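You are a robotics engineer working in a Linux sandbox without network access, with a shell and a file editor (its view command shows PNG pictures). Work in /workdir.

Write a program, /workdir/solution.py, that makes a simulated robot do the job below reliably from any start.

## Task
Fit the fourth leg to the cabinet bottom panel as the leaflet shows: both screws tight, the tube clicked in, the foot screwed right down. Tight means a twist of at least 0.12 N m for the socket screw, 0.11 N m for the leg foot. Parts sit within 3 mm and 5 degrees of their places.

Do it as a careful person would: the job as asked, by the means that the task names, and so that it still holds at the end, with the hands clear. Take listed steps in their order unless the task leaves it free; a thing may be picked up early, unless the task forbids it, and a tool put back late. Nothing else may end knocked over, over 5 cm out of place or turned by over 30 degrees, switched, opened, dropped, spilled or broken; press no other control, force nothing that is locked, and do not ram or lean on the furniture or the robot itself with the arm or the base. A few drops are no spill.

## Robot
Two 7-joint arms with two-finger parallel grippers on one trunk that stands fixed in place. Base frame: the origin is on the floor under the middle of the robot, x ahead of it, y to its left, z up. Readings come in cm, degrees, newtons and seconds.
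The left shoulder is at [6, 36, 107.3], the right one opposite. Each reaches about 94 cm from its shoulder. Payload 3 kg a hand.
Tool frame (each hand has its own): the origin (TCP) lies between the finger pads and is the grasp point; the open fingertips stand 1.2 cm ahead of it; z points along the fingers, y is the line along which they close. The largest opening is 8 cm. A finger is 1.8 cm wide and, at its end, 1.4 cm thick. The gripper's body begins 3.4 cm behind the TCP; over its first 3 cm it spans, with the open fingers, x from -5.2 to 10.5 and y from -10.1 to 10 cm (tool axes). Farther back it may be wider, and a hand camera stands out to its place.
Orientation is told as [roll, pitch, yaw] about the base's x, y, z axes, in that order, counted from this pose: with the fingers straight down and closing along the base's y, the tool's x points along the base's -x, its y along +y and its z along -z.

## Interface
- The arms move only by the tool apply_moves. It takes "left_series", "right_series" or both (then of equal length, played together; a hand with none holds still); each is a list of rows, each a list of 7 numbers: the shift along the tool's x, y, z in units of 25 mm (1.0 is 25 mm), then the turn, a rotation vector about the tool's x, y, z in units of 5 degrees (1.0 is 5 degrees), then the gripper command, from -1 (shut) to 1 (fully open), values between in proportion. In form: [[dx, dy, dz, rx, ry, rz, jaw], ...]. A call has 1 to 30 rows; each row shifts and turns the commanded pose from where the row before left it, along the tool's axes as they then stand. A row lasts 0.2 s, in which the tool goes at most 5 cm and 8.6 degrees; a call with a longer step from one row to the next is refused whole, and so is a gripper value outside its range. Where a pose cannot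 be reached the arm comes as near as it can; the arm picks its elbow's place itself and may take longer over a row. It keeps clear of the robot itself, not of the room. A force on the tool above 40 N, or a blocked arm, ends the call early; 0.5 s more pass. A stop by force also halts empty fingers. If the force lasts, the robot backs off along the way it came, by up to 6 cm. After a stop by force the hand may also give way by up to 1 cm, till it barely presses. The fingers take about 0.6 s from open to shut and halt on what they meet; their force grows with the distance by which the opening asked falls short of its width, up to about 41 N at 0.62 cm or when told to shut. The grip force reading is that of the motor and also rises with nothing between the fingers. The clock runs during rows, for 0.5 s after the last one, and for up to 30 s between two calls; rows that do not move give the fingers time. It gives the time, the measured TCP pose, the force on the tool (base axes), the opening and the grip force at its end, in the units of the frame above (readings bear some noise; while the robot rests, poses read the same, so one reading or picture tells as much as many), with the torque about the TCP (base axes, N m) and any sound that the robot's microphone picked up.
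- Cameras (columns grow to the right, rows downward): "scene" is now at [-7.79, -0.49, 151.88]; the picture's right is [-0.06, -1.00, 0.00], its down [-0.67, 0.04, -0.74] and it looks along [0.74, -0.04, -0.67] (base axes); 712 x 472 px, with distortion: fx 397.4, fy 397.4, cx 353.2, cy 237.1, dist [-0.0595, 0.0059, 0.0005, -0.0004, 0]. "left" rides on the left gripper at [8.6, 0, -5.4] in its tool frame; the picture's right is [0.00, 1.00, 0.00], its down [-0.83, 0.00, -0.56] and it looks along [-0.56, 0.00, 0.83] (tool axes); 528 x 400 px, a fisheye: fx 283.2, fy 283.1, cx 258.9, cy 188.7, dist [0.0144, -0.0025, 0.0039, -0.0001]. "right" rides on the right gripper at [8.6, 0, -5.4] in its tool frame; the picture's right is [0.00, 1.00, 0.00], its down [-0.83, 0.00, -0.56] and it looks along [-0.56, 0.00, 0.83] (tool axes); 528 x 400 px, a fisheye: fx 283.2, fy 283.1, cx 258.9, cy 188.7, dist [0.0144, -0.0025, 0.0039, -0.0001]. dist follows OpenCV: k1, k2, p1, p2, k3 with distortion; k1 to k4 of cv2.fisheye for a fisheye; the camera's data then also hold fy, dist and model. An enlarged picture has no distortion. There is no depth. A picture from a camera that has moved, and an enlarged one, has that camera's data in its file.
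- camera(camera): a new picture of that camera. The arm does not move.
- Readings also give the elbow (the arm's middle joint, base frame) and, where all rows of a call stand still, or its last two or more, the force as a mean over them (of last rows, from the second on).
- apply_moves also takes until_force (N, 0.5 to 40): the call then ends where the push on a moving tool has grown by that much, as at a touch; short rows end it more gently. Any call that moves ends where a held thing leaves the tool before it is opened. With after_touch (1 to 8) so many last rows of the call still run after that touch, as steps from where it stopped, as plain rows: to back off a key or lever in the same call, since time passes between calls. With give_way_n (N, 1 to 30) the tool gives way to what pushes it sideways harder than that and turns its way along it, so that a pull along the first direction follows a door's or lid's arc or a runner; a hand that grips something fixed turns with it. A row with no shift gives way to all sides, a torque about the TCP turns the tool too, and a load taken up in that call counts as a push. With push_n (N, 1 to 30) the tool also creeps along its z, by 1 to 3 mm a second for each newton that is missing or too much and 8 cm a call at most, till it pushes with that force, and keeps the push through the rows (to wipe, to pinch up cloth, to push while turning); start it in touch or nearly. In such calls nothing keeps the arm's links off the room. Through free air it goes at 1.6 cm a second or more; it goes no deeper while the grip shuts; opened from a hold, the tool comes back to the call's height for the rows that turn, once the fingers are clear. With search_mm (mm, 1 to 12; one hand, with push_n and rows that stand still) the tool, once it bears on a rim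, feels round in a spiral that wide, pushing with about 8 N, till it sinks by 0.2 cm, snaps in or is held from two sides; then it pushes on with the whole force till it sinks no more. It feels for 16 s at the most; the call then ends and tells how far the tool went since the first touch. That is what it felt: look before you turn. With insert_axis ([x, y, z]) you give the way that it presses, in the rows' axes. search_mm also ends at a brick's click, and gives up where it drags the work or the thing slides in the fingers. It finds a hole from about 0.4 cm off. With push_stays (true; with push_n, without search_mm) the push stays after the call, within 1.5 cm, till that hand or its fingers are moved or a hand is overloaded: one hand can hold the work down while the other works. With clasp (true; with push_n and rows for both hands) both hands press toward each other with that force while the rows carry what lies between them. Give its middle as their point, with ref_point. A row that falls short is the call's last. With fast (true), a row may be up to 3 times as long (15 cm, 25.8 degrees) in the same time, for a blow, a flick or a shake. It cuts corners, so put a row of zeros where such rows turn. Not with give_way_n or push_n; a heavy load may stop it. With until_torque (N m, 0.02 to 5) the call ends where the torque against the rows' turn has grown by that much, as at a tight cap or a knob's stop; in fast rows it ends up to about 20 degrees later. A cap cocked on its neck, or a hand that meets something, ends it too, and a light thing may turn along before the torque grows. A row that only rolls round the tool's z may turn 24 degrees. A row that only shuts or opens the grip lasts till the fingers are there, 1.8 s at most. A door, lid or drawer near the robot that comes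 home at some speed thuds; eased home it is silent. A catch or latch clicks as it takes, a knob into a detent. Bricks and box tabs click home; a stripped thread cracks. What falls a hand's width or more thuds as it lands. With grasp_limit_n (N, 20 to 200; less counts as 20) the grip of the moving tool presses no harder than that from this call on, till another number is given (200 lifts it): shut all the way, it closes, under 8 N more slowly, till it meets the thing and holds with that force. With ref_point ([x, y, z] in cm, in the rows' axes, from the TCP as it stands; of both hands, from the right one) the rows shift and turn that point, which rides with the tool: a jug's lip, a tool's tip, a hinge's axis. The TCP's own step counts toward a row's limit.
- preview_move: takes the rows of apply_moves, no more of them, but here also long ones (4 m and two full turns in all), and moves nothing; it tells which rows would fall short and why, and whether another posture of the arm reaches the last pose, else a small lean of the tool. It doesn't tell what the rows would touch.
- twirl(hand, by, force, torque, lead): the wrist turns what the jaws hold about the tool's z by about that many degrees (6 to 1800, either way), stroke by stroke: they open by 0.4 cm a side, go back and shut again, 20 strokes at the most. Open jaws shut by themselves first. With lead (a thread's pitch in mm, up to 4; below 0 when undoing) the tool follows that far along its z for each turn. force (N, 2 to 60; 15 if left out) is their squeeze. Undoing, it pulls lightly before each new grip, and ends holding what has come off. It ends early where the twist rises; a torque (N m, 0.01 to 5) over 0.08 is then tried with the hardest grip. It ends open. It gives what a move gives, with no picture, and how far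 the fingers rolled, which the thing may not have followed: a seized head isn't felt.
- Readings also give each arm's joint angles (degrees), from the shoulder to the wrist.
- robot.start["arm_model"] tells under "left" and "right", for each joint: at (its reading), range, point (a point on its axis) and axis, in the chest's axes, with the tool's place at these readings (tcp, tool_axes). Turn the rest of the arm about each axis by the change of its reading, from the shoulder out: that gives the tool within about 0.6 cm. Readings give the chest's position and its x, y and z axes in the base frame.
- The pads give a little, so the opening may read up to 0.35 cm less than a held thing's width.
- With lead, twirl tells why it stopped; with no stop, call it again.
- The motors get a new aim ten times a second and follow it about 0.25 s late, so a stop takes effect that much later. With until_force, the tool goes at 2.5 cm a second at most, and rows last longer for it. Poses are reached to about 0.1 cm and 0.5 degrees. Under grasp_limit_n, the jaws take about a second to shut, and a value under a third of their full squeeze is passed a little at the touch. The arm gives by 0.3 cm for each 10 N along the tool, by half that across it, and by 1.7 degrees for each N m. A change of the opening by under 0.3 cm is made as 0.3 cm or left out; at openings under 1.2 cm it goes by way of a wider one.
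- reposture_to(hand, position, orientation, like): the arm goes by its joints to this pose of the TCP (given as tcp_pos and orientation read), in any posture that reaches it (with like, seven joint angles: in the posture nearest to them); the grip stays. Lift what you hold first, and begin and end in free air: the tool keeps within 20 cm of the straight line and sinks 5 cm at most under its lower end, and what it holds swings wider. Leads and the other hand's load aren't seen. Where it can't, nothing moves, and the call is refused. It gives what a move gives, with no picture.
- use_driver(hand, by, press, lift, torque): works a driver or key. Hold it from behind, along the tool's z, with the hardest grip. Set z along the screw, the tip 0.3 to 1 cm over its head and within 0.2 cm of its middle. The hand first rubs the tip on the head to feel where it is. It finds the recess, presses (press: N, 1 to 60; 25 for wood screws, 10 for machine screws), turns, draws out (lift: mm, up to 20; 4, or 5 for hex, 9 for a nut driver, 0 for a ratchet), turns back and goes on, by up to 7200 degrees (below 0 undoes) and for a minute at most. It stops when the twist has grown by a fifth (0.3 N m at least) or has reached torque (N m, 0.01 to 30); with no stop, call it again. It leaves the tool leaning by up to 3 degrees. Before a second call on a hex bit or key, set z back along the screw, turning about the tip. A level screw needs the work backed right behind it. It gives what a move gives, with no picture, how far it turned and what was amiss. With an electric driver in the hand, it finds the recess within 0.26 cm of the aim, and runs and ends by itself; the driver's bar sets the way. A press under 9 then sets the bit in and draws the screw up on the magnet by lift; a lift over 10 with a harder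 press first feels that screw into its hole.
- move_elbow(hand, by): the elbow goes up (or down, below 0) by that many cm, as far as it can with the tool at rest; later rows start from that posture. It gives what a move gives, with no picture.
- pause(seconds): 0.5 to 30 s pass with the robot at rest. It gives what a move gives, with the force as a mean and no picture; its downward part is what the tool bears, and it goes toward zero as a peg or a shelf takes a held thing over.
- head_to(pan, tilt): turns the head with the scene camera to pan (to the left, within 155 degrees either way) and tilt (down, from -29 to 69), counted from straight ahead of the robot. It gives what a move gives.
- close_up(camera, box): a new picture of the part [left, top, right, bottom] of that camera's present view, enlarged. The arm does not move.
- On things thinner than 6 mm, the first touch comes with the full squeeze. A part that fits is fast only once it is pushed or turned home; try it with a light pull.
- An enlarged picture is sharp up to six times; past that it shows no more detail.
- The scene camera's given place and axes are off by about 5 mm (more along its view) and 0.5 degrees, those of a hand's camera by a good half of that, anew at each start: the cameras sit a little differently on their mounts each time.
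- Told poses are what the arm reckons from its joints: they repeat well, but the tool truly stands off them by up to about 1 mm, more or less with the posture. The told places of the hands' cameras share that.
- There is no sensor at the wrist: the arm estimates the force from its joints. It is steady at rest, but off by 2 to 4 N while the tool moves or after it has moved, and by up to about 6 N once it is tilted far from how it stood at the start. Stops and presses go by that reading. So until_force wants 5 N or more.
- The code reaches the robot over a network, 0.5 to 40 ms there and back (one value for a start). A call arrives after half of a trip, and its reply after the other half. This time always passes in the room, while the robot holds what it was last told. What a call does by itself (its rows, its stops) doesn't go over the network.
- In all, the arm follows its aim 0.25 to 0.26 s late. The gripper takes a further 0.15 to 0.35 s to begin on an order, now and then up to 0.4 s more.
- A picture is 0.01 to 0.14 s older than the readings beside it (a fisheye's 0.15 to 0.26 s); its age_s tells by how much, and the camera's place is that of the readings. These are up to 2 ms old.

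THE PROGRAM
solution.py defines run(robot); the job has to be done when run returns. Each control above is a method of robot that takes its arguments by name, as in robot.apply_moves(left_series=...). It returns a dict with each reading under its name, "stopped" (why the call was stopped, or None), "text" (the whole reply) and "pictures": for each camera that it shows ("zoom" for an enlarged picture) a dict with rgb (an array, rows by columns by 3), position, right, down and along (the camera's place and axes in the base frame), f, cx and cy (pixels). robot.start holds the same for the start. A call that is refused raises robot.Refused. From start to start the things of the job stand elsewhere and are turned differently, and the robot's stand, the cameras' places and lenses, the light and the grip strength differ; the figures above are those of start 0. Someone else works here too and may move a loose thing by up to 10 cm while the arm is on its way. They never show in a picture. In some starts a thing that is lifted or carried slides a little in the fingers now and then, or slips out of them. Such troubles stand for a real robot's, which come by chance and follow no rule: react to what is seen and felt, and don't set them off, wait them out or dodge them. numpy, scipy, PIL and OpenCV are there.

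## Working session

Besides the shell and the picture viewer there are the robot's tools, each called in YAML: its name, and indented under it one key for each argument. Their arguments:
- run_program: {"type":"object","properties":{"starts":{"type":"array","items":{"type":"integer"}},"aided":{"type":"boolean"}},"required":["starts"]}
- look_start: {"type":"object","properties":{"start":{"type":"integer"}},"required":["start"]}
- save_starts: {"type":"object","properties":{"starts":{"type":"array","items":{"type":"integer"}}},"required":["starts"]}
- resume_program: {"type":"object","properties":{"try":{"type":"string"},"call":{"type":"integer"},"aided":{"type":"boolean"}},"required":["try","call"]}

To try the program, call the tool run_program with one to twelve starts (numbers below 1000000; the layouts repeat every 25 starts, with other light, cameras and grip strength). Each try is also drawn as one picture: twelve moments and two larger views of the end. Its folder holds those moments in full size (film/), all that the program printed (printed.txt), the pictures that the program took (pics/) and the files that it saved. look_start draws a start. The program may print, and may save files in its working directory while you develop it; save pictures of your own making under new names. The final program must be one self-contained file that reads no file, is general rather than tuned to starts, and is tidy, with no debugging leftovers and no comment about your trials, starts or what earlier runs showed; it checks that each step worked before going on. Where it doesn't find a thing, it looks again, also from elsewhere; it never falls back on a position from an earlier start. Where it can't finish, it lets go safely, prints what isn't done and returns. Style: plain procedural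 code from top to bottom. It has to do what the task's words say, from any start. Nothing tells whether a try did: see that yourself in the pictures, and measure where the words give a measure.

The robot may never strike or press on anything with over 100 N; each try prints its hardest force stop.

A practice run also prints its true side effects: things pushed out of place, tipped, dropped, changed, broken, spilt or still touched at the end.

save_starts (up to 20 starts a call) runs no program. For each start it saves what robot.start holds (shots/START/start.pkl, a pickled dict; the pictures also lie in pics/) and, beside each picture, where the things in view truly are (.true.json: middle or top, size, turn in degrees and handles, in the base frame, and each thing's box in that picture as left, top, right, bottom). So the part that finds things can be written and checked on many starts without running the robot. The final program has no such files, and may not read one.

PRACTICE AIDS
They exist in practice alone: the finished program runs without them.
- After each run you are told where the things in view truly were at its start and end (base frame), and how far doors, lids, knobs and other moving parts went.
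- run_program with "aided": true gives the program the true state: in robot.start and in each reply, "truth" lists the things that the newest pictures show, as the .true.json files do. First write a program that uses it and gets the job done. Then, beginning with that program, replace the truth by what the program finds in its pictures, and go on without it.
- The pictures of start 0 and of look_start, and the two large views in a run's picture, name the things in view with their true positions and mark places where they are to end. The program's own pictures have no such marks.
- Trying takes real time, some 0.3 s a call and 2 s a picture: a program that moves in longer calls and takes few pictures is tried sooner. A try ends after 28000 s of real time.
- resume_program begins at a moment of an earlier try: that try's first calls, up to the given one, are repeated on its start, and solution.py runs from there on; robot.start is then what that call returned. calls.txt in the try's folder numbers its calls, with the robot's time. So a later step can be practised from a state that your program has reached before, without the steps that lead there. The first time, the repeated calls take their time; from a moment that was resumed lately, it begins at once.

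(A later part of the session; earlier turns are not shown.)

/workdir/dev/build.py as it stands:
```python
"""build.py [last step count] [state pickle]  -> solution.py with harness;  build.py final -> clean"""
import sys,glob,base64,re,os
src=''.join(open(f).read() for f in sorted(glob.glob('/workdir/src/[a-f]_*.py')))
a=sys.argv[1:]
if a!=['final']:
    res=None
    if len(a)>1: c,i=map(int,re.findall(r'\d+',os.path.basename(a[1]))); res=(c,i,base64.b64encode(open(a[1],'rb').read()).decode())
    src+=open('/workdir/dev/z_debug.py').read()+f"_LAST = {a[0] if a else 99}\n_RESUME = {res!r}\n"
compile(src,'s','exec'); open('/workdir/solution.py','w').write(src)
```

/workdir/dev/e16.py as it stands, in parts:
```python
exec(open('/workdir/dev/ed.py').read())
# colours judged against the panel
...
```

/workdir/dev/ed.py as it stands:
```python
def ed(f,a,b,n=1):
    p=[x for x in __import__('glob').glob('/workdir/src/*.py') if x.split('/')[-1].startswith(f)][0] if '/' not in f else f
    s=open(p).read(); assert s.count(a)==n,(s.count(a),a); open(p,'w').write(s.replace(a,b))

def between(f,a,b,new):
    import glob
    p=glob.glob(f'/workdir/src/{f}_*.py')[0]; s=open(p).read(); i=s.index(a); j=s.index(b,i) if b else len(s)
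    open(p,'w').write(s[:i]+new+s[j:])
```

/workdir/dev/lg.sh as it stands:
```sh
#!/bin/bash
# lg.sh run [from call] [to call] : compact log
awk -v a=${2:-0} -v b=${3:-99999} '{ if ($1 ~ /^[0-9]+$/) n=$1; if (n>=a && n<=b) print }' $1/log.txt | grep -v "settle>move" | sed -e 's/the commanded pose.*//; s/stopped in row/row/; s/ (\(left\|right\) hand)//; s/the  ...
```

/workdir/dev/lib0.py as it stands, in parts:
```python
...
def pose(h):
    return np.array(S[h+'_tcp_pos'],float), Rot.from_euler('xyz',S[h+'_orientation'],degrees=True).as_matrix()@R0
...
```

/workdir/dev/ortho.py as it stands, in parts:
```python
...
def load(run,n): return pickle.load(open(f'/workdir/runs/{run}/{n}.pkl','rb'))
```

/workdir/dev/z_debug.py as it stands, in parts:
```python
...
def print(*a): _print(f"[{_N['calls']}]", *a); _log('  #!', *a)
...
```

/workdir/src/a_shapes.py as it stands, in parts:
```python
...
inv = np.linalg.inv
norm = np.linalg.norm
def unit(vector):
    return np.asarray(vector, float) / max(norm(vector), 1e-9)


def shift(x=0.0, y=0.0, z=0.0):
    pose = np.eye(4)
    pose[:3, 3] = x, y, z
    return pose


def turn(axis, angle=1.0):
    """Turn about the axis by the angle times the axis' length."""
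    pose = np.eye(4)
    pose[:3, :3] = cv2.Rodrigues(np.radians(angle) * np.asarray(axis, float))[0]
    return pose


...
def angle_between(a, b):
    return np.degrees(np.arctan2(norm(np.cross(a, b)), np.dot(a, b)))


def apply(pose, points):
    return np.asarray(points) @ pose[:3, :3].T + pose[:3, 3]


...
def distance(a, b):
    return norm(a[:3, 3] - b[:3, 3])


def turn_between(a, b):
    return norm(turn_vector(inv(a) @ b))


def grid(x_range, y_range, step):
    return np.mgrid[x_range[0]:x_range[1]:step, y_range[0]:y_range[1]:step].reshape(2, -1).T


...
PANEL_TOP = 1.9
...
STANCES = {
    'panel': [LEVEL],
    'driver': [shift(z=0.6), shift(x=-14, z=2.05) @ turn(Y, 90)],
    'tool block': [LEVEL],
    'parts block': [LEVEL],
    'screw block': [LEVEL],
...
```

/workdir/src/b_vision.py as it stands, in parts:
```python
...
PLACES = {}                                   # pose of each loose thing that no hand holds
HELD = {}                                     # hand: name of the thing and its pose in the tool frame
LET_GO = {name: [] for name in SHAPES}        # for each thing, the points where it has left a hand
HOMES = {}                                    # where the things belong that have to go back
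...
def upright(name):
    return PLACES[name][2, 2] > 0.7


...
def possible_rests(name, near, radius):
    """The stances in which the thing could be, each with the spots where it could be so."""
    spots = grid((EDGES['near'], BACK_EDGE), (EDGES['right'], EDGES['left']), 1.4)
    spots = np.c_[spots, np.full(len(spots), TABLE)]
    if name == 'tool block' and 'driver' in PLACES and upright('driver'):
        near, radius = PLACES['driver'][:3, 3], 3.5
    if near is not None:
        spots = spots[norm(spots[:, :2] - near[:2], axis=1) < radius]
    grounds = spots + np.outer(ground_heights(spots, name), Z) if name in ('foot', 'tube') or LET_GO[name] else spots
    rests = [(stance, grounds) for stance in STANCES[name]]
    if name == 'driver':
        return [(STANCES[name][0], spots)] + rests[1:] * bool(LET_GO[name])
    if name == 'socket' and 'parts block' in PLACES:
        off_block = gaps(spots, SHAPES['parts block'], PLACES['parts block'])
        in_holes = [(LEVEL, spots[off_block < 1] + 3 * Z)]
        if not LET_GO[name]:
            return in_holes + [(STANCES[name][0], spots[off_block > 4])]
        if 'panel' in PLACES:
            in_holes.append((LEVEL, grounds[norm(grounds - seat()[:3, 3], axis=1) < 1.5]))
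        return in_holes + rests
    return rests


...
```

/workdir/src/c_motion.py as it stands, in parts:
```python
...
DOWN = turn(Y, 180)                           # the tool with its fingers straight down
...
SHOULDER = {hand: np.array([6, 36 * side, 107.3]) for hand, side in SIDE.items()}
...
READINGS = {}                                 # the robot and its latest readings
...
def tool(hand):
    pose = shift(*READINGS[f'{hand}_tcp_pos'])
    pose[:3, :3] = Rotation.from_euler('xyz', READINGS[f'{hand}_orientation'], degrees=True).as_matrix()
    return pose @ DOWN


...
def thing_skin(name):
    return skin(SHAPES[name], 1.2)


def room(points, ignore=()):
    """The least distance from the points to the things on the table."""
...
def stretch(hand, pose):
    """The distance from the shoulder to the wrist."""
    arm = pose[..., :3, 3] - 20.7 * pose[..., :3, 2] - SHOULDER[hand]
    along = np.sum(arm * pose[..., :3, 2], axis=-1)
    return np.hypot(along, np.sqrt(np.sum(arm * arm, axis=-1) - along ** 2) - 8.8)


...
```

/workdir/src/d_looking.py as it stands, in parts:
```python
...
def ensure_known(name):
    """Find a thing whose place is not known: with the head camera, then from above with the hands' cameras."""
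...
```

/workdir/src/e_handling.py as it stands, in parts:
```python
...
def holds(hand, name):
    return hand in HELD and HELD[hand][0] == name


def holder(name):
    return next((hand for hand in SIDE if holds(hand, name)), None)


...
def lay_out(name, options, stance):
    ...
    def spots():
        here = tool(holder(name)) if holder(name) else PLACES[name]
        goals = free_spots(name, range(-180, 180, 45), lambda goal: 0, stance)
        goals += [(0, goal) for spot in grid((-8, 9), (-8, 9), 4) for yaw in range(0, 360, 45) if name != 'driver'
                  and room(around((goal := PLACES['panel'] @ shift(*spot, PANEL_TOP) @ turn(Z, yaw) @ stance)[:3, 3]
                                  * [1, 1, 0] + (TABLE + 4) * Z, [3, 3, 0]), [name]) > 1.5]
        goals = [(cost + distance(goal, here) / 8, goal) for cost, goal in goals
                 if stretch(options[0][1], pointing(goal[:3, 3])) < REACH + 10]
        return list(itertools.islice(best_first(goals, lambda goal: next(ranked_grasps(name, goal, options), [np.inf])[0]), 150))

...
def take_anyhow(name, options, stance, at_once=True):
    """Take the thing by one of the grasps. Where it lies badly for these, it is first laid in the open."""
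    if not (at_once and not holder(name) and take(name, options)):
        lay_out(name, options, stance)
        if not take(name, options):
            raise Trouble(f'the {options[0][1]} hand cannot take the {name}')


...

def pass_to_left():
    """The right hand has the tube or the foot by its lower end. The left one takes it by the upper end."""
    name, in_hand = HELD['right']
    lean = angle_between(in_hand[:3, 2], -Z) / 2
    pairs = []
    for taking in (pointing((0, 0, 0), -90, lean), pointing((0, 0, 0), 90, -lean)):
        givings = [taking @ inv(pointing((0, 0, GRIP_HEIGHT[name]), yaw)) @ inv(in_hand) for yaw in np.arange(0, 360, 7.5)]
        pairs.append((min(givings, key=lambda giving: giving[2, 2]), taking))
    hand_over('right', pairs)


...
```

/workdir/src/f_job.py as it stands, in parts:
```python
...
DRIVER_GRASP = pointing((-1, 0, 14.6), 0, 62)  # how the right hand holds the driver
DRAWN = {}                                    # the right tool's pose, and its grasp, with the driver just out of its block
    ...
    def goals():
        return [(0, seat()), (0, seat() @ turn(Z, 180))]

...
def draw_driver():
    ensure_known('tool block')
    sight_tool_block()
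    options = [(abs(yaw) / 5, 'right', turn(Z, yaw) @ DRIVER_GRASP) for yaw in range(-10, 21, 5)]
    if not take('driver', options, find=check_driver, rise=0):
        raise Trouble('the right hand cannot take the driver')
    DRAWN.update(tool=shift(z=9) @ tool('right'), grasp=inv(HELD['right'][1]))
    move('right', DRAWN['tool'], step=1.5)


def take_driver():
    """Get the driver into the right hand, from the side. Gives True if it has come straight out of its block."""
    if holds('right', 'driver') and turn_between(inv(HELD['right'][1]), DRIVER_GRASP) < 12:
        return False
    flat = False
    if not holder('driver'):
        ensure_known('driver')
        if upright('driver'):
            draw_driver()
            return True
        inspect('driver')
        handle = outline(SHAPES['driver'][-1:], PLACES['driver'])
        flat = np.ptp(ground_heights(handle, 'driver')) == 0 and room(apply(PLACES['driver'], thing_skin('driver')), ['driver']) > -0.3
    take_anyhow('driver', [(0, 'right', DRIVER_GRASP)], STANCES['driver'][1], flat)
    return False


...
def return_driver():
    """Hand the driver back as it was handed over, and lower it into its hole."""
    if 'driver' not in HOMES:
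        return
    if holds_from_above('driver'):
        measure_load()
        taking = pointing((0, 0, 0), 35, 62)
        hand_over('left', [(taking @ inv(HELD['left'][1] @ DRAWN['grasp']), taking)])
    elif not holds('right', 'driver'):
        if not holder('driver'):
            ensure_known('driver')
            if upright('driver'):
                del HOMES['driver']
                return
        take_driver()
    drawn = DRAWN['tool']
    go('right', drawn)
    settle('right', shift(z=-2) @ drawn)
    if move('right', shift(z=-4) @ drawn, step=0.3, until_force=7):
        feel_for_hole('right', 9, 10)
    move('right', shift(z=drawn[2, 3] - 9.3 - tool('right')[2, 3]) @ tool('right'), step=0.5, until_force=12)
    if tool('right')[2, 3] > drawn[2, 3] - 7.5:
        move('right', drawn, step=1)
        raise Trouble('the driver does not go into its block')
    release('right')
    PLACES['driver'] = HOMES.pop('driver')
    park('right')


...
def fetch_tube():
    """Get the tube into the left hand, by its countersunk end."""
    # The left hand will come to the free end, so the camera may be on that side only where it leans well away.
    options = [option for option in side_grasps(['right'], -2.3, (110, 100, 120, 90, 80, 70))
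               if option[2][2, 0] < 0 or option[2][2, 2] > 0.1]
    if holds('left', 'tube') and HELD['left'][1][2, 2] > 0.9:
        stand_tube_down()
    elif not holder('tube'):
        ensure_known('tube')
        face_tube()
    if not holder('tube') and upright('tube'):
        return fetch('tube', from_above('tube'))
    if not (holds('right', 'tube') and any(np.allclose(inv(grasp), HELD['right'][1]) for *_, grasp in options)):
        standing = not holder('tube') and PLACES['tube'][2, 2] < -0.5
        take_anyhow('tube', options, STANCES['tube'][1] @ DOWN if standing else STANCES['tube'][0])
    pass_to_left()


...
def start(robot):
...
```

```bash
cd /workdir; cat > dev/e17.py <<'EOF'
exec(open('/workdir/dev/ed.py').read())
between('e', "        goals += [(0, goal) for spot in grid((-8, 9)", "        goals = [(cost + distance(goal, here) / 8", '''        for spot, yaw in itertools.product(grid((-8, 9), (-8, 9), 4), range(0, 360, 45)):
            goal = PLACES['panel'] @ shift(*spot, PANEL_TOP) @ turn(Z, yaw) @ stance
            if room(apply(shift(z=3) @ goal, thing_skin(name)), [name]) > 2.8:
                goals.append((0, goal))
''')
between('f', "    if not (holds('right', 'tube') and any(", "    pass_to_left()\n\n\ndef press_home", '''    standing = not holder('tube') and PLACES['tube'][2, 2] < -0.5
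    take_anyhow('tube', options, STANCES['tube'][1] @ DOWN if standing else STANCES['tube'][0])
''')
ed('f', "    DRAWN.update(tool=shift(z=9) @ tool('right'), grasp=inv(HELD['right'][1]))\n", "    HELD['right'] = 'driver', inv(DRIVER_GRASP)\n    DRAWN.update(tool=shift(z=9) @ tool('right'), grasp=DRIVER_GRASP)\n")
ed('f', "turn_between(inv(HELD['right'][1]), DRIVER_GRASP) < 12", "angle_between(HELD['right'][1][:3, 2], DRIVER_GRASP[2, :3]) < 8")
between('f', "    elif not holds('right', 'driver'):\n", "    drawn = DRAWN['tool']", '''    elif not holder('driver'):
        ensure_known('driver')
        if upright('driver'):
            del HOMES['driver']
            return
    take_driver()
''')
ed('b', "    if name == 'driver':\n        return [(STANCES[name][0], spots)] + rests[1:] * bool(LET_GO[name])\n", """    if name == 'driver':
        in_block = norm(spots - HOMES[name][:3, 3], axis=1) < 3 if LET_GO[name] else slice(None)
        return [(STANCES[name][0], spots[in_block])] + rests[1:] * bool(LET_GO[name])
""")
EOF
python3 dev/e17.py; time python3 dev/t12.py
```

```text
('023_start102', ['socket 1.2cm 11deg'], 2.6, np.float64(1.46))
('028_start103', ['foot 1.7cm 0deg'], 2.7, np.float64(0.6))
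('024_start108', ['foot 1.5cm 0deg'], 2.6, np.float64(0.85))
('031_start113', ['foot 2.0cm 0deg'], 2.5, np.float64(0.47))
('031_start115', ['tube 3.9cm 0deg'], 2.4, np.float64(0.63))
('031_start119', ['foot 2.1cm 0deg'], 2.6, np.float64(1.0))
('035_start127', ['socket 0.5cm 11deg'], 2.6, np.float64(0.94))
('035_start129', ['foot 1.9cm 0deg'], 2.6, np.float64(0.39))
('040_start131', ['socket 1.7cm 5deg'], 2.5, np.float64(1.29))
('041_start138', ['foot 1.8cm 0deg'], 2.4, np.float64(0.61))
('041_start140', ['tube 4.7cm 0deg'], 2.4, np.float64(0.67))
43 runs; time 2.541860465116279 worst [np.float64(1.04), np.float64(1.18), np.float64(1.23), np.float64(1.29), np.float64(1.3), np.float64(1.32), np.float64(1.44), np.float64(1.46)]
real	1m3.693s
user	1m52.840s
sys	0m1.148s
```

```bash
cd /workdir; python3 dev/build.py 11; cat >> solution.py <<'EOF'
_DROPS.update(socket=1, tube=2, foot=2, driver=1); _DROP_P[0] = 0.6; _DROP_ROWS[0] = 22
EOF
cat > dev/dr.sh <<'EOF'
#!/bin/bash
# drops and what was found after them
for r in runs/$1_start*; do echo == $r; grep "left the tool\|# after" $r/log.txt | grep -v '#!' | sed -e 's/ F\[.*//; s/  */ /g; s/\([0-9]\) t\([0-9]*\) [a-z_>]*>\([a-z_]*>[a-z_]*>[a-z_]*\)/\1 t\2 \3/' | uniq | cut -c1-130 | head -${2:-14}; done
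EOF
chmod +x dev/dr.sh
```

```text
(no output)
```

run_program:
  starts: [138,140,142,144,145,146]
  aided: true

```text
start 138: the program ran to its end; ended at 515 s after 374 calls; force stops 0; side effects: none; picture: runs/042_start138/film.png
truly, at the start (base frame, cm): cabinet bottom panel middle [83.8, 24.2, 80.1], turned -80.0 degrees; leg socket middle [64.3, -4.6, 77.8], turned -100.0 degrees; socket screw middle [76.7, -1.3, 77.2], turned 78.0 degrees; socket screw middle [75.6, -6.2, 77.2], turned 78.0 degrees; leg tube middle [79.1, -28.4, 75.7], turned 25.0 degrees; leg foot middle [58.0, -13.0, 76.1], turned -63.0 degrees; cross screwdriver middle [62.1, 19.7, 75.5], turned -94.0 degrees; leg parts block middle [63.2, -10.5, 75.5], turned -100.0 degrees; electric cross screwdriver middle [89.4, -14.0, 89.9], turned -90.0 degrees; way bar (green end pushed in: it drives in; red: o middle [88.9, -14.0, 84.8], slid to 0.5 (shut -0.5, open 0.5); screw block middle [76.1, -3.7, 75.5], turned -102.0 degrees; electric cross screwdriver shaft middle [89.5, -14.0, 79.5], turned to 0.0 degrees (shut 0.0, open 360.0); tool block middle [89.5, -14.0, 77.5], turned -90.0 degrees
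truly, at the end (base frame, cm): cabinet bottom panel middle [82.0, 25.1, 80.1], turned -84.0 degrees; leg socket middle [74.4, 12.2, 76.7], turned -84.0 degrees; socket screw middle [78.6, 10.6, 76.3], turned 163.0 degrees; socket screw middle [74.0, 15.5, 75.7], turned 135.0 degrees; leg tube middle [79.1, -28.4, 75.7], turned 25.0 degrees; leg foot middle [58.0, -13.0, 76.1], turned -63.0 degrees
truly, parts that move: way bar (green end pushed in: it drives in; red: o slides from -5 (shut) to 5 (open) mm: 5 at the start, 5 to 5 on the way, 5 at the end; electric cross screwdriver shaft turns from 0 (shut) to 360 (open) degrees: 0 at the start, -8143.4 to 0 on the way, -8143.4 at the end
[41] Trouble: the socket slipped out of the left hand
[81] Trouble: the screw block slipped out of the right hand
[145] Trouble: the left hand did not get hold of the screw
[159] Trouble: the left hand did not get hold of the screw
[270] Trouble: the second screw was not driven home: it turns freely and follows no thread
[287] Trouble: the second screw was not driven home: it turns freely and follows no thread
[298] Trouble: the driver does not show in the fingers as it should
[309] Trouble: the driver does not show in the fingers as it should
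[320] Trouble: the driver does not show in the fingers as it should
[331] Trouble: the driver does not show in the fingers as it should
[335] Trouble: the driver does not show in the fingers as it should
[342] Trouble: the driver does not show in the fingers as it should
[344] Trouble: the driver slipped out of the left hand
[351] Trouble: the driver is not where it was
[358] Trouble: the driver is not where it was
[365] Trouble: the driver is not where it was
[372] Trouble: the driver is not where it was
[374] Not done: drive the screws; put the driver back; click the tube in; stand the foot on its thread; screw the foot down

start 140: the program ran to its end; ended at 389 s after 331 calls; force stops 0; side effects: none; picture: runs/042_start140/film.png
truly, at the start (base frame, cm): cabinet bottom panel middle [82.0, 24.9, 80.1], turned 91.0 degrees; leg socket middle [68.9, -6.3, 77.8], turned -94.0 degrees; socket screw middle [79.7, -2.5, 77.2], turned 78.0 degrees; socket screw middle [78.7, -7.4, 77.2], turned 78.0 degrees; leg tube middle [80.7, -15.9, 77.7], turned 59.0 degrees; leg foot middle [72.9, -19.9, 75.8], turned -156.0 degrees; cross screwdriver middle [59.1, 30.1, 75.5], turned -92.0 degrees; leg parts block middle [68.4, -12.3, 75.5], turned -94.0 degrees; electric cross screwdriver middle [89.4, -14.0, 89.9], turned -90.0 degrees; way bar (green end pushed in: it drives in; red: o middle [88.9, -14.0, 84.8], slid to 0.5 (shut -0.5, open 0.5); screw block middle [79.2, -4.9, 75.5], turned -102.0 degrees
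truly, at the end (base frame, cm): cabinet bottom panel middle [72.7, 31.4, 80.1], turned 91.0 degrees; leg socket middle [81.4, 43.6, 76.7], turned -88.0 degrees; socket screw middle [81.4, 46.9, 75.7], turned 124.0 degrees; socket screw middle [81.5, 40.3, 75.7], turned 150.0 degrees; leg tube middle [80.7, -15.9, 77.7], turned 59.0 degrees; leg foot middle [72.9, -19.9, 75.8], turned -156.0 degrees; tool block middle [89.5, -14.0, 77.5], turned -90.0 degrees; screw block middle [78.3, -4.8, 75.5], turned -103.0 degrees; electric cross screwdriver middle [96.8, -0.8, 76.1], turned 128.0 degrees; way bar (green end pushed in: it drives in; red: o middle [93.6, 3.1, 76.1], slid to 0.5 (shut -0.5, open 0.5); electric cross screwdriver shaft middle [89.5, 6.6, 76.1], turned to -4329.2 degrees (shut 0.0, open 360.0); leg parts block middle [68.4, -12.3, 75.5], turned -94.0 degrees; cross screwdriver middle [66.0, 58.6, 75.5], turned -50.0 degrees; leaflet middle [110.8, 23.7, 87.3], turned -97.0 degrees
truly, parts that move: way bar (green end pushed in: it drives in; red: o slides from -5 (shut) to 5 (open) mm: 5 at the start, 5 to 5 on the way, 5 at the end; electric cross screwdriver shaft turns from 0 (shut) to 360 (open) degrees: 0 at the start, -4329.2 to 0 on the way, -4329.2 at the end
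[76] Trouble: the socket slipped out of the left hand
[291] Trouble: the driver slipped out of the right hand
[293] Trouble: the right hand finds no way
[295] Trouble: the right hand finds no way
[297] Trouble: the right hand finds no way
[299] Trouble: the right hand finds no way
[315] Trouble: the right hand finds no place to go to
[317] Trouble: the right hand finds no way
[319] Trouble: the right hand finds no way
[321] Trouble: the right hand finds no way
[323] Trouble: the right hand finds no way
[325] Trouble: the right hand finds no way
[327] Trouble: the right hand finds no way
[329] Trouble: the right hand finds no way
[331] Trouble: the right hand finds no way
[331] Not done: put the driver back; click the tube in; stand the foot on its thread; screw the foot down

start 142: the program ran to its end; ended at 671 s after 394 calls; force stops 0; side effects: none; picture: runs/042_start142/film.png
truly, at the start (base frame, cm): cabinet bottom panel middle [82.1, 17.5, 80.1], turned -97.0 degrees; leg socket middle [67.6, -19.6, 77.8], turned -103.0 degrees; socket screw middle [79.5, -11.2, 77.2], turned 100.0 degrees; socket screw middle [80.4, -16.1, 77.2], turned 100.0 degrees; leg tube middle [82.6, -31.1, 75.7], turned 169.0 degrees; leg foot middle [64.7, -39.2, 75.8], turned 25.0 degrees; cross screwdriver middle [61.6, 22.1, 75.5], turned -96.0 degrees; leg parts block middle [66.2, -25.4, 75.5], turned -103.0 degrees; electric cross screwdriver middle [89.4, -19.0, 89.9], turned -90.0 degrees; way bar (green end pushed in: it drives in; red: o middle [88.9, -19.0, 84.8], slid to 0.5 (shut -0.5, open 0.5); screw block middle [79.9, -13.7, 75.5], turned -80.0 degrees; electric cross screwdriver shaft middle [89.5, -19.0, 79.5], turned to 0.0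 degrees (shut 0.0, open 360.0)
truly, at the end (base frame, cm): cabinet bottom panel middle [82.1, 17.5, 80.1], turned -97.0 degrees; leg socket middle [71.7, 6.6, 76.7], turned -97.0 degrees; socket screw middle [71.4, 3.4, 75.7], turned 143.0 degrees; socket screw middle [72.1, 10.0, 75.7], turned 143.0 degrees; leg tube middle [77.7, 13.1, 77.6], turned -24.0 degrees; leg foot middle [64.7, -39.2, 75.8], turned 25.0 degrees
truly, parts that move: way bar (green end pushed in: it drives in; red: o slides from -5 (shut) to 5 (open) mm: 5 at the start, 5 to 5 on the way, 5 at the end; electric cross screwdriver shaft turns from 0 (shut) to 360 (open) degrees: 0 at the start, -9257.8 to 0 on the way, -9257.8 at the end
[193] Trouble: the driver slipped out of the left hand
[200] Trouble: the driver has been moved
[343] Trouble: the tube slipped out of the left hand
[370] Trouble: no hand can move the tube
[380] Trouble: no hand can move the tube
[390] Trouble: no hand can move the tube
[394]   return _attempt(step)
  File "solution.py", line 2186, in attempt
    recover()
    ~~~~~~~^^
  File "solution.py", line 2175, in recover
    survey()
    ~~~~~~^^
  File "solution.py", line 2298, in _w
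    r = f(*a, **k); after(r, *a, **k); return r
  File "solution.py", line 1008, in survey
    for name, pose in seek(view, evidence, [name for name in loose(names) if name not in PLACES]).items():
                      ~~~~^^^^^^^^^^^^^^^^^^^^^^^^^^^^^^^^^^^^^^^^^^^^^^^^^^^^^^^^^^^^^^^^^^^^^^^
  File "solution.py", line 600, in seek
    pose, share = search(view, rest, name, possible_rests(name, near, radius))
                                           ~~~~~~~~~~~~~~^^^^^^^^^^^^^^^^^^^^
  File "solution.py", line 580, in possible_rests
    in_block = norm(spots - HOMES[name][:3, 3], axis=1) < 3 if LET_GO[name] else slice(None)
                            ~~~~~^^^^^^
KeyError: 'driver'

start 144: the program ran to its end; ended at 488 s after 361 calls; force stops 0; side effects: none; picture: runs/042_start144/film.png
truly, at the start (base frame, cm): cabinet bottom panel middle [83.3, 22.7, 80.1], turned 81.0 degrees; leg socket middle [69.0, -11.0, 77.8], turned -90.0 degrees; socket screw middle [78.2, -3.1, 77.2], turned 83.0 degrees; socket screw middle [77.6, -8.0, 77.2], turned 83.0 degrees; leg tube middle [79.9, -16.0, 75.7], turned -30.0 degrees; leg foot middle [61.0, -28.4, 76.0], turned -122.0 degrees; cross screwdriver middle [62.3, 36.3, 75.5], turned -92.0 degrees; leg parts block middle [69.0, -17.0, 75.5], turned -90.0 degrees; electric cross screwdriver middle [89.4, -14.0, 89.9], turned -90.0 degrees; screw block middle [77.9, -5.6, 75.5], turned -97.0 degrees; way bar (green end pushed in: it drives in; red: o middle [88.9, -14.0, 84.8], slid to 0.5 (shut -0.5, open 0.5)
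truly, at the end (base frame, cm): cabinet bottom panel middle [70.4, 32.3, 80.1], turned 81.0 degrees; leg socket middle [81.1, 42.8, 76.7], turned -99.0 degrees; socket screw middle [81.7, 46.1, 76.9], turned 81.0 degrees; socket screw middle [80.7, 39.6, 76.9], turned 81.0 degrees; leg tube middle [79.9, -16.0, 75.7], turned -30.0 degrees; leg foot middle [61.0, -28.4, 76.0], turned -122.0 degrees; cross screwdriver middle [69.9, 59.0, 75.5], turned -50.0 degrees
truly, parts that move: way bar (green end pushed in: it drives in; red: o slides from -5 (shut) to 5 (open) mm: 5 at the start, 5 to 5 on the way, 5 at the end; electric cross screwdriver shaft turns from 0 (shut) to 360 (open) degrees: 0 at the start, 0 to 0 on the way, -0 at the end
[69] Trouble: the socket slipped out of the left hand
[225] Trouble: the driver slipped out of the left hand
[257] Trouble: no hand can move the driver
[272] Trouble: no hand can move the driver
[287] Trouble: no hand can move the driver
[302] Trouble: no hand can move the driver
[306] Trouble: no hand can move the driver
[321] Trouble: no hand can move the driver
[344] Trouble: no hand can move the driver
[359] Trouble: no hand can move the driver
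[361] Not done: drive the screws; put the driver back; click the tube in; stand the foot on its thread; screw the foot down

start 145: the program ran to its end; ended at 648 s after 499 calls; force stops 0; side effects: lg foot on the floor; picture: runs/042_start145/film.png
truly, at the start (base frame, cm): cabinet bottom panel middle [83.9, 28.4, 80.1], turned -93.0 degrees; leg socket middle [65.1, -3.1, 77.8], turned -94.0 degrees; socket screw middle [78.5, 3.8, 77.2], turned 86.0 degrees; socket screw middle [78.2, -1.2, 77.2], turned 86.0 degrees; leg tube middle [79.5, -10.3, 75.7], turned 23.0 degrees; leg foot middle [58.3, -21.0, 75.8], turned 85.0 degrees; leg parts block middle [64.7, -9.1, 75.5], turned -94.0 degrees; cross screwdriver middle [60.4, 33.1, 75.5], turned -90.0 degrees; electric cross screwdriver middle [89.4, -4.0, 89.9], turned -90.0 degrees; screw block middle [78.4, 1.3, 75.5], turned -94.0 degrees; way bar (green end pushed in: it drives in; red: o middle [88.9, -4.0, 84.8], slid to 0.5 (shut -0.5, open 0.5)
truly, at the end (base frame, cm): cabinet bottom panel middle [83.9, 28.4, 80.1], turned -93.0 degrees; leg socket middle [74.2, 16.9, 76.7], turned -94.0 degrees; socket screw middle [74.1, 13.6, 75.7], turned 145.0 degrees; socket screw middle [74.4, 20.2, 75.7], turned 140.0 degrees; leg tube middle [74.2, 16.9, 80.2], turned -168.0 degrees; leg foot middle [57.8, -18.3, 2.0], turned 147.0 degrees; cross screwdriver middle [60.4, 33.1, 75.5], turned -90.0 degrees
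truly, parts that move: way bar (green end pushed in: it drives in; red: o slides from -5 (shut) to 5 (open) mm: 5 at the start, 5 to 5 on the way, 5 at the end; electric cross screwdriver shaft turns from 0 (shut) to 360 (open) degrees: 0 at the start, -4298.1 to 0 on the way, -4298.1 at the end
[48] Trouble: the socket slipped out of the left hand
[62] Trouble: the socket slipped out of the left hand
[70] Trouble: the socket is not where it was
[208] Trouble: the driver slipped out of the right hand
[316] Trouble: the tube slipped out of the right hand
[355] Trouble: the tube slipped out of the left hand
[423] Trouble: the foot slipped out of the left hand
[443] Trouble: the foot slipped out of the left hand
[466] Trouble: the foot is not to be found
[473] Trouble: the foot is not where it was
[481] Trouble: the foot is not where it was
[489] Trouble: the foot is not where it was
[497] Trouble: the foot is not where it was
[499] Not done: stand the foot on its thread; screw the foot down

start 146: the program ran to its end; ended at 755 s after 487 calls; force stops 0; side effects: none; picture: runs/042_start146/film.png
truly, at the start (base frame, cm): cabinet bottom panel middle [84.1, 30.2, 80.1], turned -89.0 degrees; leg socket middle [67.9, -5.7, 77.8], turned -87.0 degrees; socket screw middle [79.4, 1.4, 77.2], turned 70.0 degrees; leg tube middle [80.1, -15.7, 75.7], turned -63.0 degrees; leg foot middle [62.0, -18.1, 75.9], turned -64.0 degrees; leg parts block middle [68.2, -11.7, 75.5], turned -87.0 degrees; cross screwdriver middle [62.9, 41.1, 75.5], turned -100.0 degrees; electric cross screwdriver middle [89.4, -9.0, 89.9], turned -90.0 degrees; way bar (green end pushed in: it drives in; red: o middle [88.9, -9.0, 84.8], slid to 0.5 (shut -0.5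, open 0.5); screw block middle [80.2, 3.7, 75.5], turned -110.0 degrees; electric cross screwdriver shaft middle [89.5, -9.0, 79.5], turned to 0.0 degrees (shut 0.0, open 360.0); tool block middle [89.5, -9.0, 77.5], turned -90.0 degrees
truly, at the end (base frame, cm): cabinet bottom panel middle [84.1, 30.2, 80.1], turned -89.0 degrees; leg socket middle [75.2, 18.1, 76.7], turned -90.0 degrees; socket screw middle [75.1, 21.4, 75.7], turned 145.0 degrees; leg tube middle [75.2, 18.1, 80.2], turned -175.0 degrees; leg foot middle [75.2, 18.1, 84.2], turned -11.0 degrees; cross screwdriver middle [62.9, 41.1, 75.5], turned -100.0 degrees
truly, parts that move: way bar (green end pushed in: it drives in; red: o slides from -5 (shut) to 5 (open) mm: 5 at the start, 5 to 5 on the way, 5 at the end; electric cross screwdriver shaft turns from 0 (shut) to 360 (open) degrees: 0 at the start, -4298.7 to 0 on the way, -4298.7 at the end
[211] Trouble: the right hand did not get hold of the driver
[230] Trouble: the right hand did not get hold of the driver
[245] Trouble: stopped in row 17 (right hand): the arm was blocked; the commanded pose is now the measured one
[264] Trouble: the right hand did not get hold of the driver
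[284] Trouble: the right hand did not get hold of the driver
[297] Trouble: the tube has been moved
[317] Trouble: the tube slipped out of the right hand
[339] Trouble: the tube slipped out of the right hand
[416] Trouble: the foot slipped out of the left hand
[487] Not done: put the driver back
```

```bash
cd /workdir; W=165 dev/lg.sh runs/042_start146 150 245 | grep -v "close_up\|outline" | cut -c1-165 | sed 's/ F\[/ [/' | head -60
```

```text
150 t165 draw_driver>take>travel R [83.35 -8.64 91.92] [ 0 -62 1] [1 0 1] w8.0 j[-53 -17 -16 68]
152 t168 take>grip>move R [88.86 -8.65 89.17] [ 1 -62 1] [-1 -2 -1] w8.0 j[-45 -17 -9 65]
153 t170 take>grip>set_opening R [88.86 -8.67 89.2 ] [ 0 -62 1] [-1 -1 -1] w4.19 j[-45 -17 -9 65]
154 t172 take_driver>draw_driver>move R [88.75 -8.66 98.21] [ 0 -62 1] [ 0 -1 -3] w4.19 j[-40 -21 -5 58]
156 t174 fetch_driver>hand_over>travel R [75.01 11.36 94.59] [ 0 -62 35] [-1 -1 -3] w4.19 j[-27 -33 -23 49]
159 t178 fetch_driver>hand_over>travel L [ 75.84 11.99 106.85] [ 0 0 -145] [0 2 1] w7.98 j[ 30 -19 81 -118]
161 t181 hand_over>grip>move L [75.77 11.79 99.82] [ 0 0 -145] [1 1 0] w7.98 j[ 29 -20 71 -116]
162 t183 hand_over>grip>set_opening L [75.8 11.75 99.81] [ 0 0 -145] [ 2 -2 0] w4.19 j[ 29 -20 70 -116]
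163 t184 hand_over>release>set_opening R [75.02 11.19 94.59] [ 1 -62 35] [-2 0 1] w7.98 j[-25 -35 -24 49]
164 t186 hand_over>release>move R [69.93 7.62 97.83] [ 0 -62 35] [-2 0 1] w7.98 j[-36 -32 -32 49]
166 t191 park>go>travel R [ 39.9 -54.91 104.09] [ 0 0 35] [0 0 0] w7.98 j[120 -48 76 -26]
167 t197 fetch_driver>hand_over>park reposture_to R [ 39.91 -54.9 104.04] [ 0 0 35] [-1 0 0] w7.98 j[-16 -9 56 -57]
169 t200 show_load>go_to_any>travel L [80.42 28.76 97.83] [ 0 0 -149] [ 1 1 -3] w4.19 j[ 26 -20 70 -135]
 # tip contrast 0.084 [array([-0.03, 0.02, -0.02])]
 # load [-0.35 -0.02 19.8 ] [ 0.01 0. -1. ] driver err [ 0.12 -0.01 -4.42] tilt 0.9/0 yaw -89.9
173 t202 sight_seat>go_to_any>travel L [ 70.86 15.61 101.65] [ 0 0 -150] [ 1 1 -4] w4.19 j[ 32 -16 65 -123]
 # seat [75.17 18.12 75.9 ] -89.39 socket err [-0.03 -0.08 0.05] tilt 0.0/0 yaw -0.4
177 t206 show_load>go_to_any>travel L [80.39 28.66 97.83] [ 0 0 -150] [ 1 0 -3] w4.19 j[ 26 -19 70 -135]
 # tip contrast 0.085 [array([ 0.05, -0.02, -0.09])]
 # load [-0.35 -0.02 19.8 ] [ 0.01 0. -1. ] driver err [ 0.1 0.05 -4.49] tilt 0.9/0 yaw -89.9
181 t208 drive_screws>go_over>travel L [ 75.11 21.49 100.14] [ 0 1 -149] [ 0 0 -3] w4.19 j[ 29 -18 66 -128]
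183 t233 drive_screws use_driver L [74.72 21.34 96.25] [ 1 2 -148] [ 0 1 -5] w4.19 j[ 28 -20 58 -124] |stopped: the twist has grown |heard: click
184 t235 drive_screws>move L [ 74.71 21.27 100.37] [ 1 2 -148] [ 0 0 -3] w4.19 j[ 28 -18 63 -126]
186 t236 sight_seat>go_to_any>travel L [ 70.74 15.71 101.65] [ 0 0 -150] [ 1 1 -3] w4.19 j[ 31 -16 65 -123]
 # seat [75.15 18.12 75.9 ] -89.37 socket err [-0.05 -0.08 0.05] tilt 0.0/0 yaw -0.4
190 t239 show_load>go_to_any>travel L [80.52 28.65 97.72] [ 0 0 -150] [ 0 0 -3] w4.19 j[ 26 -19 70 -136]
 # tip contrast 0.084 [array([-0.03, -0.06, -0.1 ])]
 # load [-0.41 -0.02 19.8 ] [ 0.02 0. -1. ] driver err [ 0.05 0.01 -4.5 ] tilt 1.0/0 yaw 89.9
194 t242 drive_screws>go_over>travel L [ 75.23 14.79 100.22] [ 0 1 -150] [ 0 1 -3] w4.19 j[ 28 -19 68 -123]
197 t270 drive_screws use_driver L [74.59 14.75 96.22] [ 1 3 -148] [-1 1 -4] w4.19 j[ 27 -21 60 -119] |stopped: the twist has grown |heard: click
198 t272 drive_screws>move L [ 74.58 14.7 100.31] [ 1 3 -148] [ 1 2 -4] w4.19 j[ 28 -19 64 -120]
#STEP put the driver back call 198
200 t274 show_load>go_to_any>travel L [80.36 28.73 97.74] [ 0 0 -150] [ 1 1 -4] w4.19 j[ 25 -19 69 -136]
 # tip contrast 0.083 [array([-0.08, 0.02, -0.1 ])]
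 # load [-0.41 -0.04 19.8 ] [ 0.02 0. -1. ] driver err [ 0.05 0.05 -4.5 ] tilt 0.7/0 yaw -89.9
204 t278 return_driver>hand_over>travel L [76.06 12.05 99.84] [ 0 0 -145] [ 0 0 -2] w4.19 j[ 26 -18 70 -118]
207 t283 return_driver>hand_over>travel R [70.23 7.71 98.4 ] [ 1 -62 34] [-1 -1 -2] w7.98 j[ -16 151 5 -140]
210 t288 hand_over>grip>move R [72.58 9.62 96.29] [ -1 -62 35] [-2 -1 0] w7.98 j[ -4 163 -1 -160] |right hand out of reach, approached as far as the arm can: row 3 
211 t288 hand_over>grip>move R [70.55 8.1 97.7 ] [ 0 -62 35] [-2 -1 0] w7.98 j[ -7 160 3 -156]
 #! Trouble: the right hand did not get hold of the driver
213 t292 park>go>travel L [ 40.17 54.99 104.19] [ 0 0 -110] [ 0 1 -2] w4.19 j[ 6 3 56 -141]
215 t297 park>go>travel R [ 39.91 -54.88 104.18] [ 0 0 35] [-2 0 0] w7.98 j[ 6 3 56 -67]
218 t300 show_load>go_to_any>travel L [80.21 29.03 97.8 ] [ 0 0 -120] [ 0 0 -2] w4.19 j[ 21 -15 68 -107]
 # tip contrast 0.086 [array([-0.03, -0.01, -0.07])]
 # load [-0.47 -0.04 19.8 ] [ 0.02 0. -1. ] driver err [-0.04 0.04 -4.47] tilt 0.9/0 yaw 89.2
222 t304 return_driver>hand_over>travel L [76.05 12.01 99.91] [ 0 0 -145] [ 0 0 -3] w4.19 j[ 27 -19 70 -117]
227 t311 return_driver>hand_over>travel R [70.3 7.67 97.85] [ 0 -62 35] [-1 -1 0] w7.98 j[ -16 151 4 -142]
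229 t314 hand_over>grip>move R [72.03 9.32 96.6 ] [ 0 -62 34] [-2 -1 0] w7.98 j[ -6 160 0 -155] |right hand out of reach, approached as far as the arm can: row 2 (r
230 t315 hand_over>grip>move R [70.51 8.11 97.61] [ 0 -62 35] [-2 -1 0] w7.98 j[ -9 162 3 -156]
 #! Trouble: the right hand did not get hold of the driver
232 t319 park>go>travel L [ 40.3 55.02 104.01] [ 0 0 -110] [ 0 0 -3] w4.19 j[ 6 3 56 -142]
234 t324 park>go>travel R [ 40.31 -54.91 104.39] [ 0 0 35] [-1 -1 3] w7.98 j[ -2 -1 57 -63]
237 t328 show_load>go_to_any>travel L [80.07 29.24 97.9 ] [ 0 0 -119] [ 0 1 -3] w4.19 j[ 22 -16 68 -107]
 # tip contrast 0.086 [array([-0.05, -0.07, -0.04])]
 # load [-0.45 -0.04 19.8 ] [ 0.02 0. -1. ] driver err [ 0.07 0.05 -4.44] tilt 0.6/0 yaw 89.6
241 t332 return_driver>hand_over>travel L [75.99 12.13 99.83] [ 0 0 -145] [-2 0 -3] w4.19 j[ 28 -19 71 -117]
245 t338 return_driver>hand_over>travel R [70.09 7.99 97.88] [ -1 -62 36] [-1 0 1] w7.98 j[ -18 151 4 -140] |stopped: row 17: the arm was blocked; 
 #! Trouble: row 17: the arm was blocked; 
```

```bash
cd /workdir; cat dev/ik.py | head -50; python3 - <<'EOF'
import pickle,glob
s=pickle.load(open(sorted(glob.glob('shots/*/start.pkl'))[0],'rb'))
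m=s['arm_model']['right']
print(m if len(str(m))<1500 else str(m)[:1500])
R=pickle.load(open('runs/042_start146/replies.pkl','rb'))
for n,name,k,r,st in R:
    if n in (150,154,156,164,167,207): print(n,r['right_joint angles'],r['right_elbow'])
EOF
```

```text
exec(open('/workdir/dev/lib.py').read())
st=pickle.load(open(glob.glob('/workdir/shots/*/start.pkl')[0],'rb'))
def fk(hand,q,elbow=False):
    m=st['arm_model'][hand]; T=np.eye(4)
    for i in range(7):
        if i==3: el=apply(T,m['point'][3])+[0,0,107.3]
        T=T@about(m['point'][i],turn(m['axis'][i],q[i]-m['at'][i]))
    t=shift(*m['tcp']); t[:3,:3]=np.array(m['tool_axes']).T
    P=shift(z=107.3)@T@t
    return (P,el) if elbow else P
def ik(hand,pose,q0,fix=None,w=1e-3):
    rg=np.array(st['arm_model'][hand]['range'])
    def res(q):
        P=fk(hand,q); r=np.r_[P[:3,3]-pose[:3,3],turn_vector(inv(P)@pose)*.3,(q-q0)*w]
        return r if fix is None else np.r_[r,(q[fix[0]]-fix[1])*.3]
    r=least_squares(res,np.clip(q0,rg[:,0]+.1,rg[:,1]-.1),bounds=(rg[:,0],rg[:,1]),xtol=1e-4,ftol=1e-5,max_nfev=60)
    return r.x,norm(r.fun[:6])
{'at': [-46.32, 3.42, 1.14, 125.07, -0.1, 51.49, -45.14], 'range': [[-164.0, 164.0], [-99.0, 99.0], [-164.0, 164.0], [6.0, 174.0], [-164.0, 164.0], [-33.0, 179.0], [-209.0, 119.0]], 'point': [[6.0, -36.0, 0.0], [6.0, -36.0, 0.0], [7.3, -37.36, 31.54], [13.11, -43.2, 31.05], [37.93, -68.15, 13.61], [37.93, -68.15, 13.61], [44.14, -74.39, 2.92]], 'axis': [[0.0, 0.0, 1.0], [0.7232, 0.6906, 0.0], [0.0412, -0.0431, 0.9982], [0.7094, 0.7049, 0.0012], [0.5523, -0.5547, -0.6223], [0.7086, 0.7056, -0.0001], [0.0002, -0.0004, -1.0]], 'slides': [False, False, False, False, False, False, False], 'tcp': [44.14, -74.4, -7.08], 'tool_axes': [[-1.0, -0.0002, -0.0002], [-0.0002, 1.0, -0.0004], [0.0002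, -0.0004, -1.0]]}
150 [56.4, 65.2, -53.4, 90.2, -16.6, -15.6, 67.7] [28.5, -14.11, 116.1]
154 [42.4, 59.0, -39.7, 75.8, -21.4, -5.1, 58.5] [32.02, -19.5, 118.21]
156 [47.3, 55.5, -26.8, 82.8, -33.2, -23.3, 49.0] [29.2, -16.3, 119.11]
164 [56.7, 45.3, -36.1, 101.9, -32.4, -31.5, 48.6] [25.01, -15.99, 124.78]
167 [-12.3, -27.2, -16.2, 149.9, -8.9, 56.5, -57.3] [-1.71, -36.73, 139.02]
207 [51.1, 38.4, -16.5, 84.7, 150.9, 4.7, -140.4] [24.1, -17.39, 127.19]
```

```bash
cd /workdir; cat > dev/t21.py <<'EOF'
exec(open('/workdir/dev/lib.py').read())
def wrist_bend(hand,pose):
    arm=apply(pose,-20.7*Z)-SHOULDER[hand]
    out=unit(arm*[1,1,0])
    lean=np.degrees(np.arctan2(pose[:3,2]@out,-pose[2,2]))
    L=min(stretch(hand,pose),71.8)
    rise=np.degrees(np.arcsin((arm[2]-8.8*np.sin(np.radians(lean)))/L))
    return rise-np.degrees(np.arccos((L*L+482)/(78.6*L)))+90-lean, np.degrees(np.arcsin(pose[:3,2]@np.cross(Z,out)))
rows=[]
for run in sorted(glob.glob('/workdir/runs/04[12]_*')+glob.glob('/workdir/runs/03[15]_*')):
    for n,name,k,r,s in pickle.load(open(run+'/replies.pkl','rb')):
        if name=='apply_moves':
            h='left' if 'left_series' in k else 'right'
            READINGS.update(r); j=r[h+'_joint angles']
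            if stretch(h,tool(h))<71.5: rows.append((run[-12:],n,h,*wrist_bend(h,tool(h)),j[2],j[4],j[5],any('reach' in x for x in r),bool(r['stopped'] and 'blocked' in r['stopped'])))
A=np.array([r[3:] for r in rows],float)
for lo in range(-60,40,10):
    m=(A[:,0]>=lo)&(A[:,0]<lo+10)
    if m.any(): print(lo,m.sum(),'j6',np.percentile(A[m,4],(0,50,100)).round(),'|j5|',np.percentile(abs(A[m,3]),(50,90,100)).round(),'side',np.percentile(abs(A[m,1]),(50,100)).round(),'short',A[m,5].sum(),'blocked',A[m,6].sum())
last=None
for r in rows:
    if (abs(r[6])>110 or r[8]) and (r[0],r[1]//15)!=last: print(r[0],r[1],r[2],np.round(r[3:8]),r[8:]); last=(r[0],r[1]//15)
EOF
python3 dev/t21.py
```

```text
-40 1 j6 [50. 50. 50.] |j5| [112. 112. 112.] side [51. 51.] short 0.0 blocked 0.0
-30 2 j6 [-33.   8.  49.] |j5| [ 60. 100. 110.] side [27. 51.] short 0.0 blocked 0.0
-20 148 j6 [-33. -15.  30.] |j5| [ 39. 160. 164.] side [ 3. 21.] short 4.0 blocked 1.0
-10 158 j6 [-31.  -9.  19.] |j5| [ 31. 125. 159.] side [16. 30.] short 1.0 blocked 0.0
0 42 j6 [-6.  8. 54.] |j5| [ 70.  97. 103.] side [23. 55.] short 0.0 blocked 0.0
10 41 j6 [ 3. 23. 72.] |j5| [48. 78. 99.] side [50. 58.] short 0.0 blocked 0.0
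20 56 j6 [ 9. 30. 65.] |j5| [46. 73. 92.] side [45. 53.] short 0.0 blocked 0.0
30 204 j6 [18. 28. 74.] |j5| [ 29.  59. 105.] side [ 2. 59.] short 0.0 blocked 0.0
031_start109 293 right [-12.  -2. -59. 129.  13.] (False, False)
031_start109 307 right [-15. -18. -56. 128.   3.] (False, False)
031_start112 211 right [-12.  -1. -43. 136.   6.] (False, False)
031_start112 227 right [-14. -19. -54. 123.   2.] (False, False)
031_start113 218 right [-12.  -1. -64. 127.  16.] (False, False)
031_start113 233 right [-15. -18. -56. 128.   3.] (False, False)
031_start114 220 right [-12.  -1. 113. 126.  18.] (False, False)
031_start114 225 right [ -9.  -1. 119. 125.  19.] (False, False)
031_start117 208 right [-12.  -2. -55. 131.  11.] (False, False)
031_start117 210 right [-10.  -1. -55. 125.  16.] (False, False)
031_start117 316 right [-32.  51.   1. 112.  50.] (False, False)
031_start118 279 right [-12.  -1. -55. 130.  11.] (False, False)
031_start118 291 right [ -8. -12. -50. 114.   3.] (False, False)
031_start119 240 right [-12.  -2. -57. 129.  12.] (False, False)
031_start120 209 right [-12.  -2. -57. 130.  11.] (False, False)
031_start120 210 right [-11.  -1. -61. 126.  16.] (False, False)
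031_start121 203 right [-12.  -1. -58. 128.  12.] (False, False)
042_start140 280 right [-20.   4. -26. 150.  13.] (False, False)
042_start140 285 right [-14.   3.  -4. 156.   3.] (False, False)
042_start142 291 right [-14.   1. -22. 146.   6.] (False, False)
042_start142 300 right [ -5. -13. -10. 130. -17.] (False, False)
042_start145 280 right [-19.   4. 115. 142.  30.] (False, False)
042_start146 207 right [-14.   1. -16. 151.   5.] (False, False)
042_start146 210 right [-12.   0.  -4. 163.  -1.] (True, False)
042_start146 227 right [-14.   1. -16. 151.   4.] (False, False)
042_start146 245 right [-14.   0. -18. 151.   4.] (False, True)
042_start146 259 right [-15.   1. -16. 153.   4.] (False, False)
042_start146 279 right [-15.   0. -17. 153.   4.] (False, False)
```

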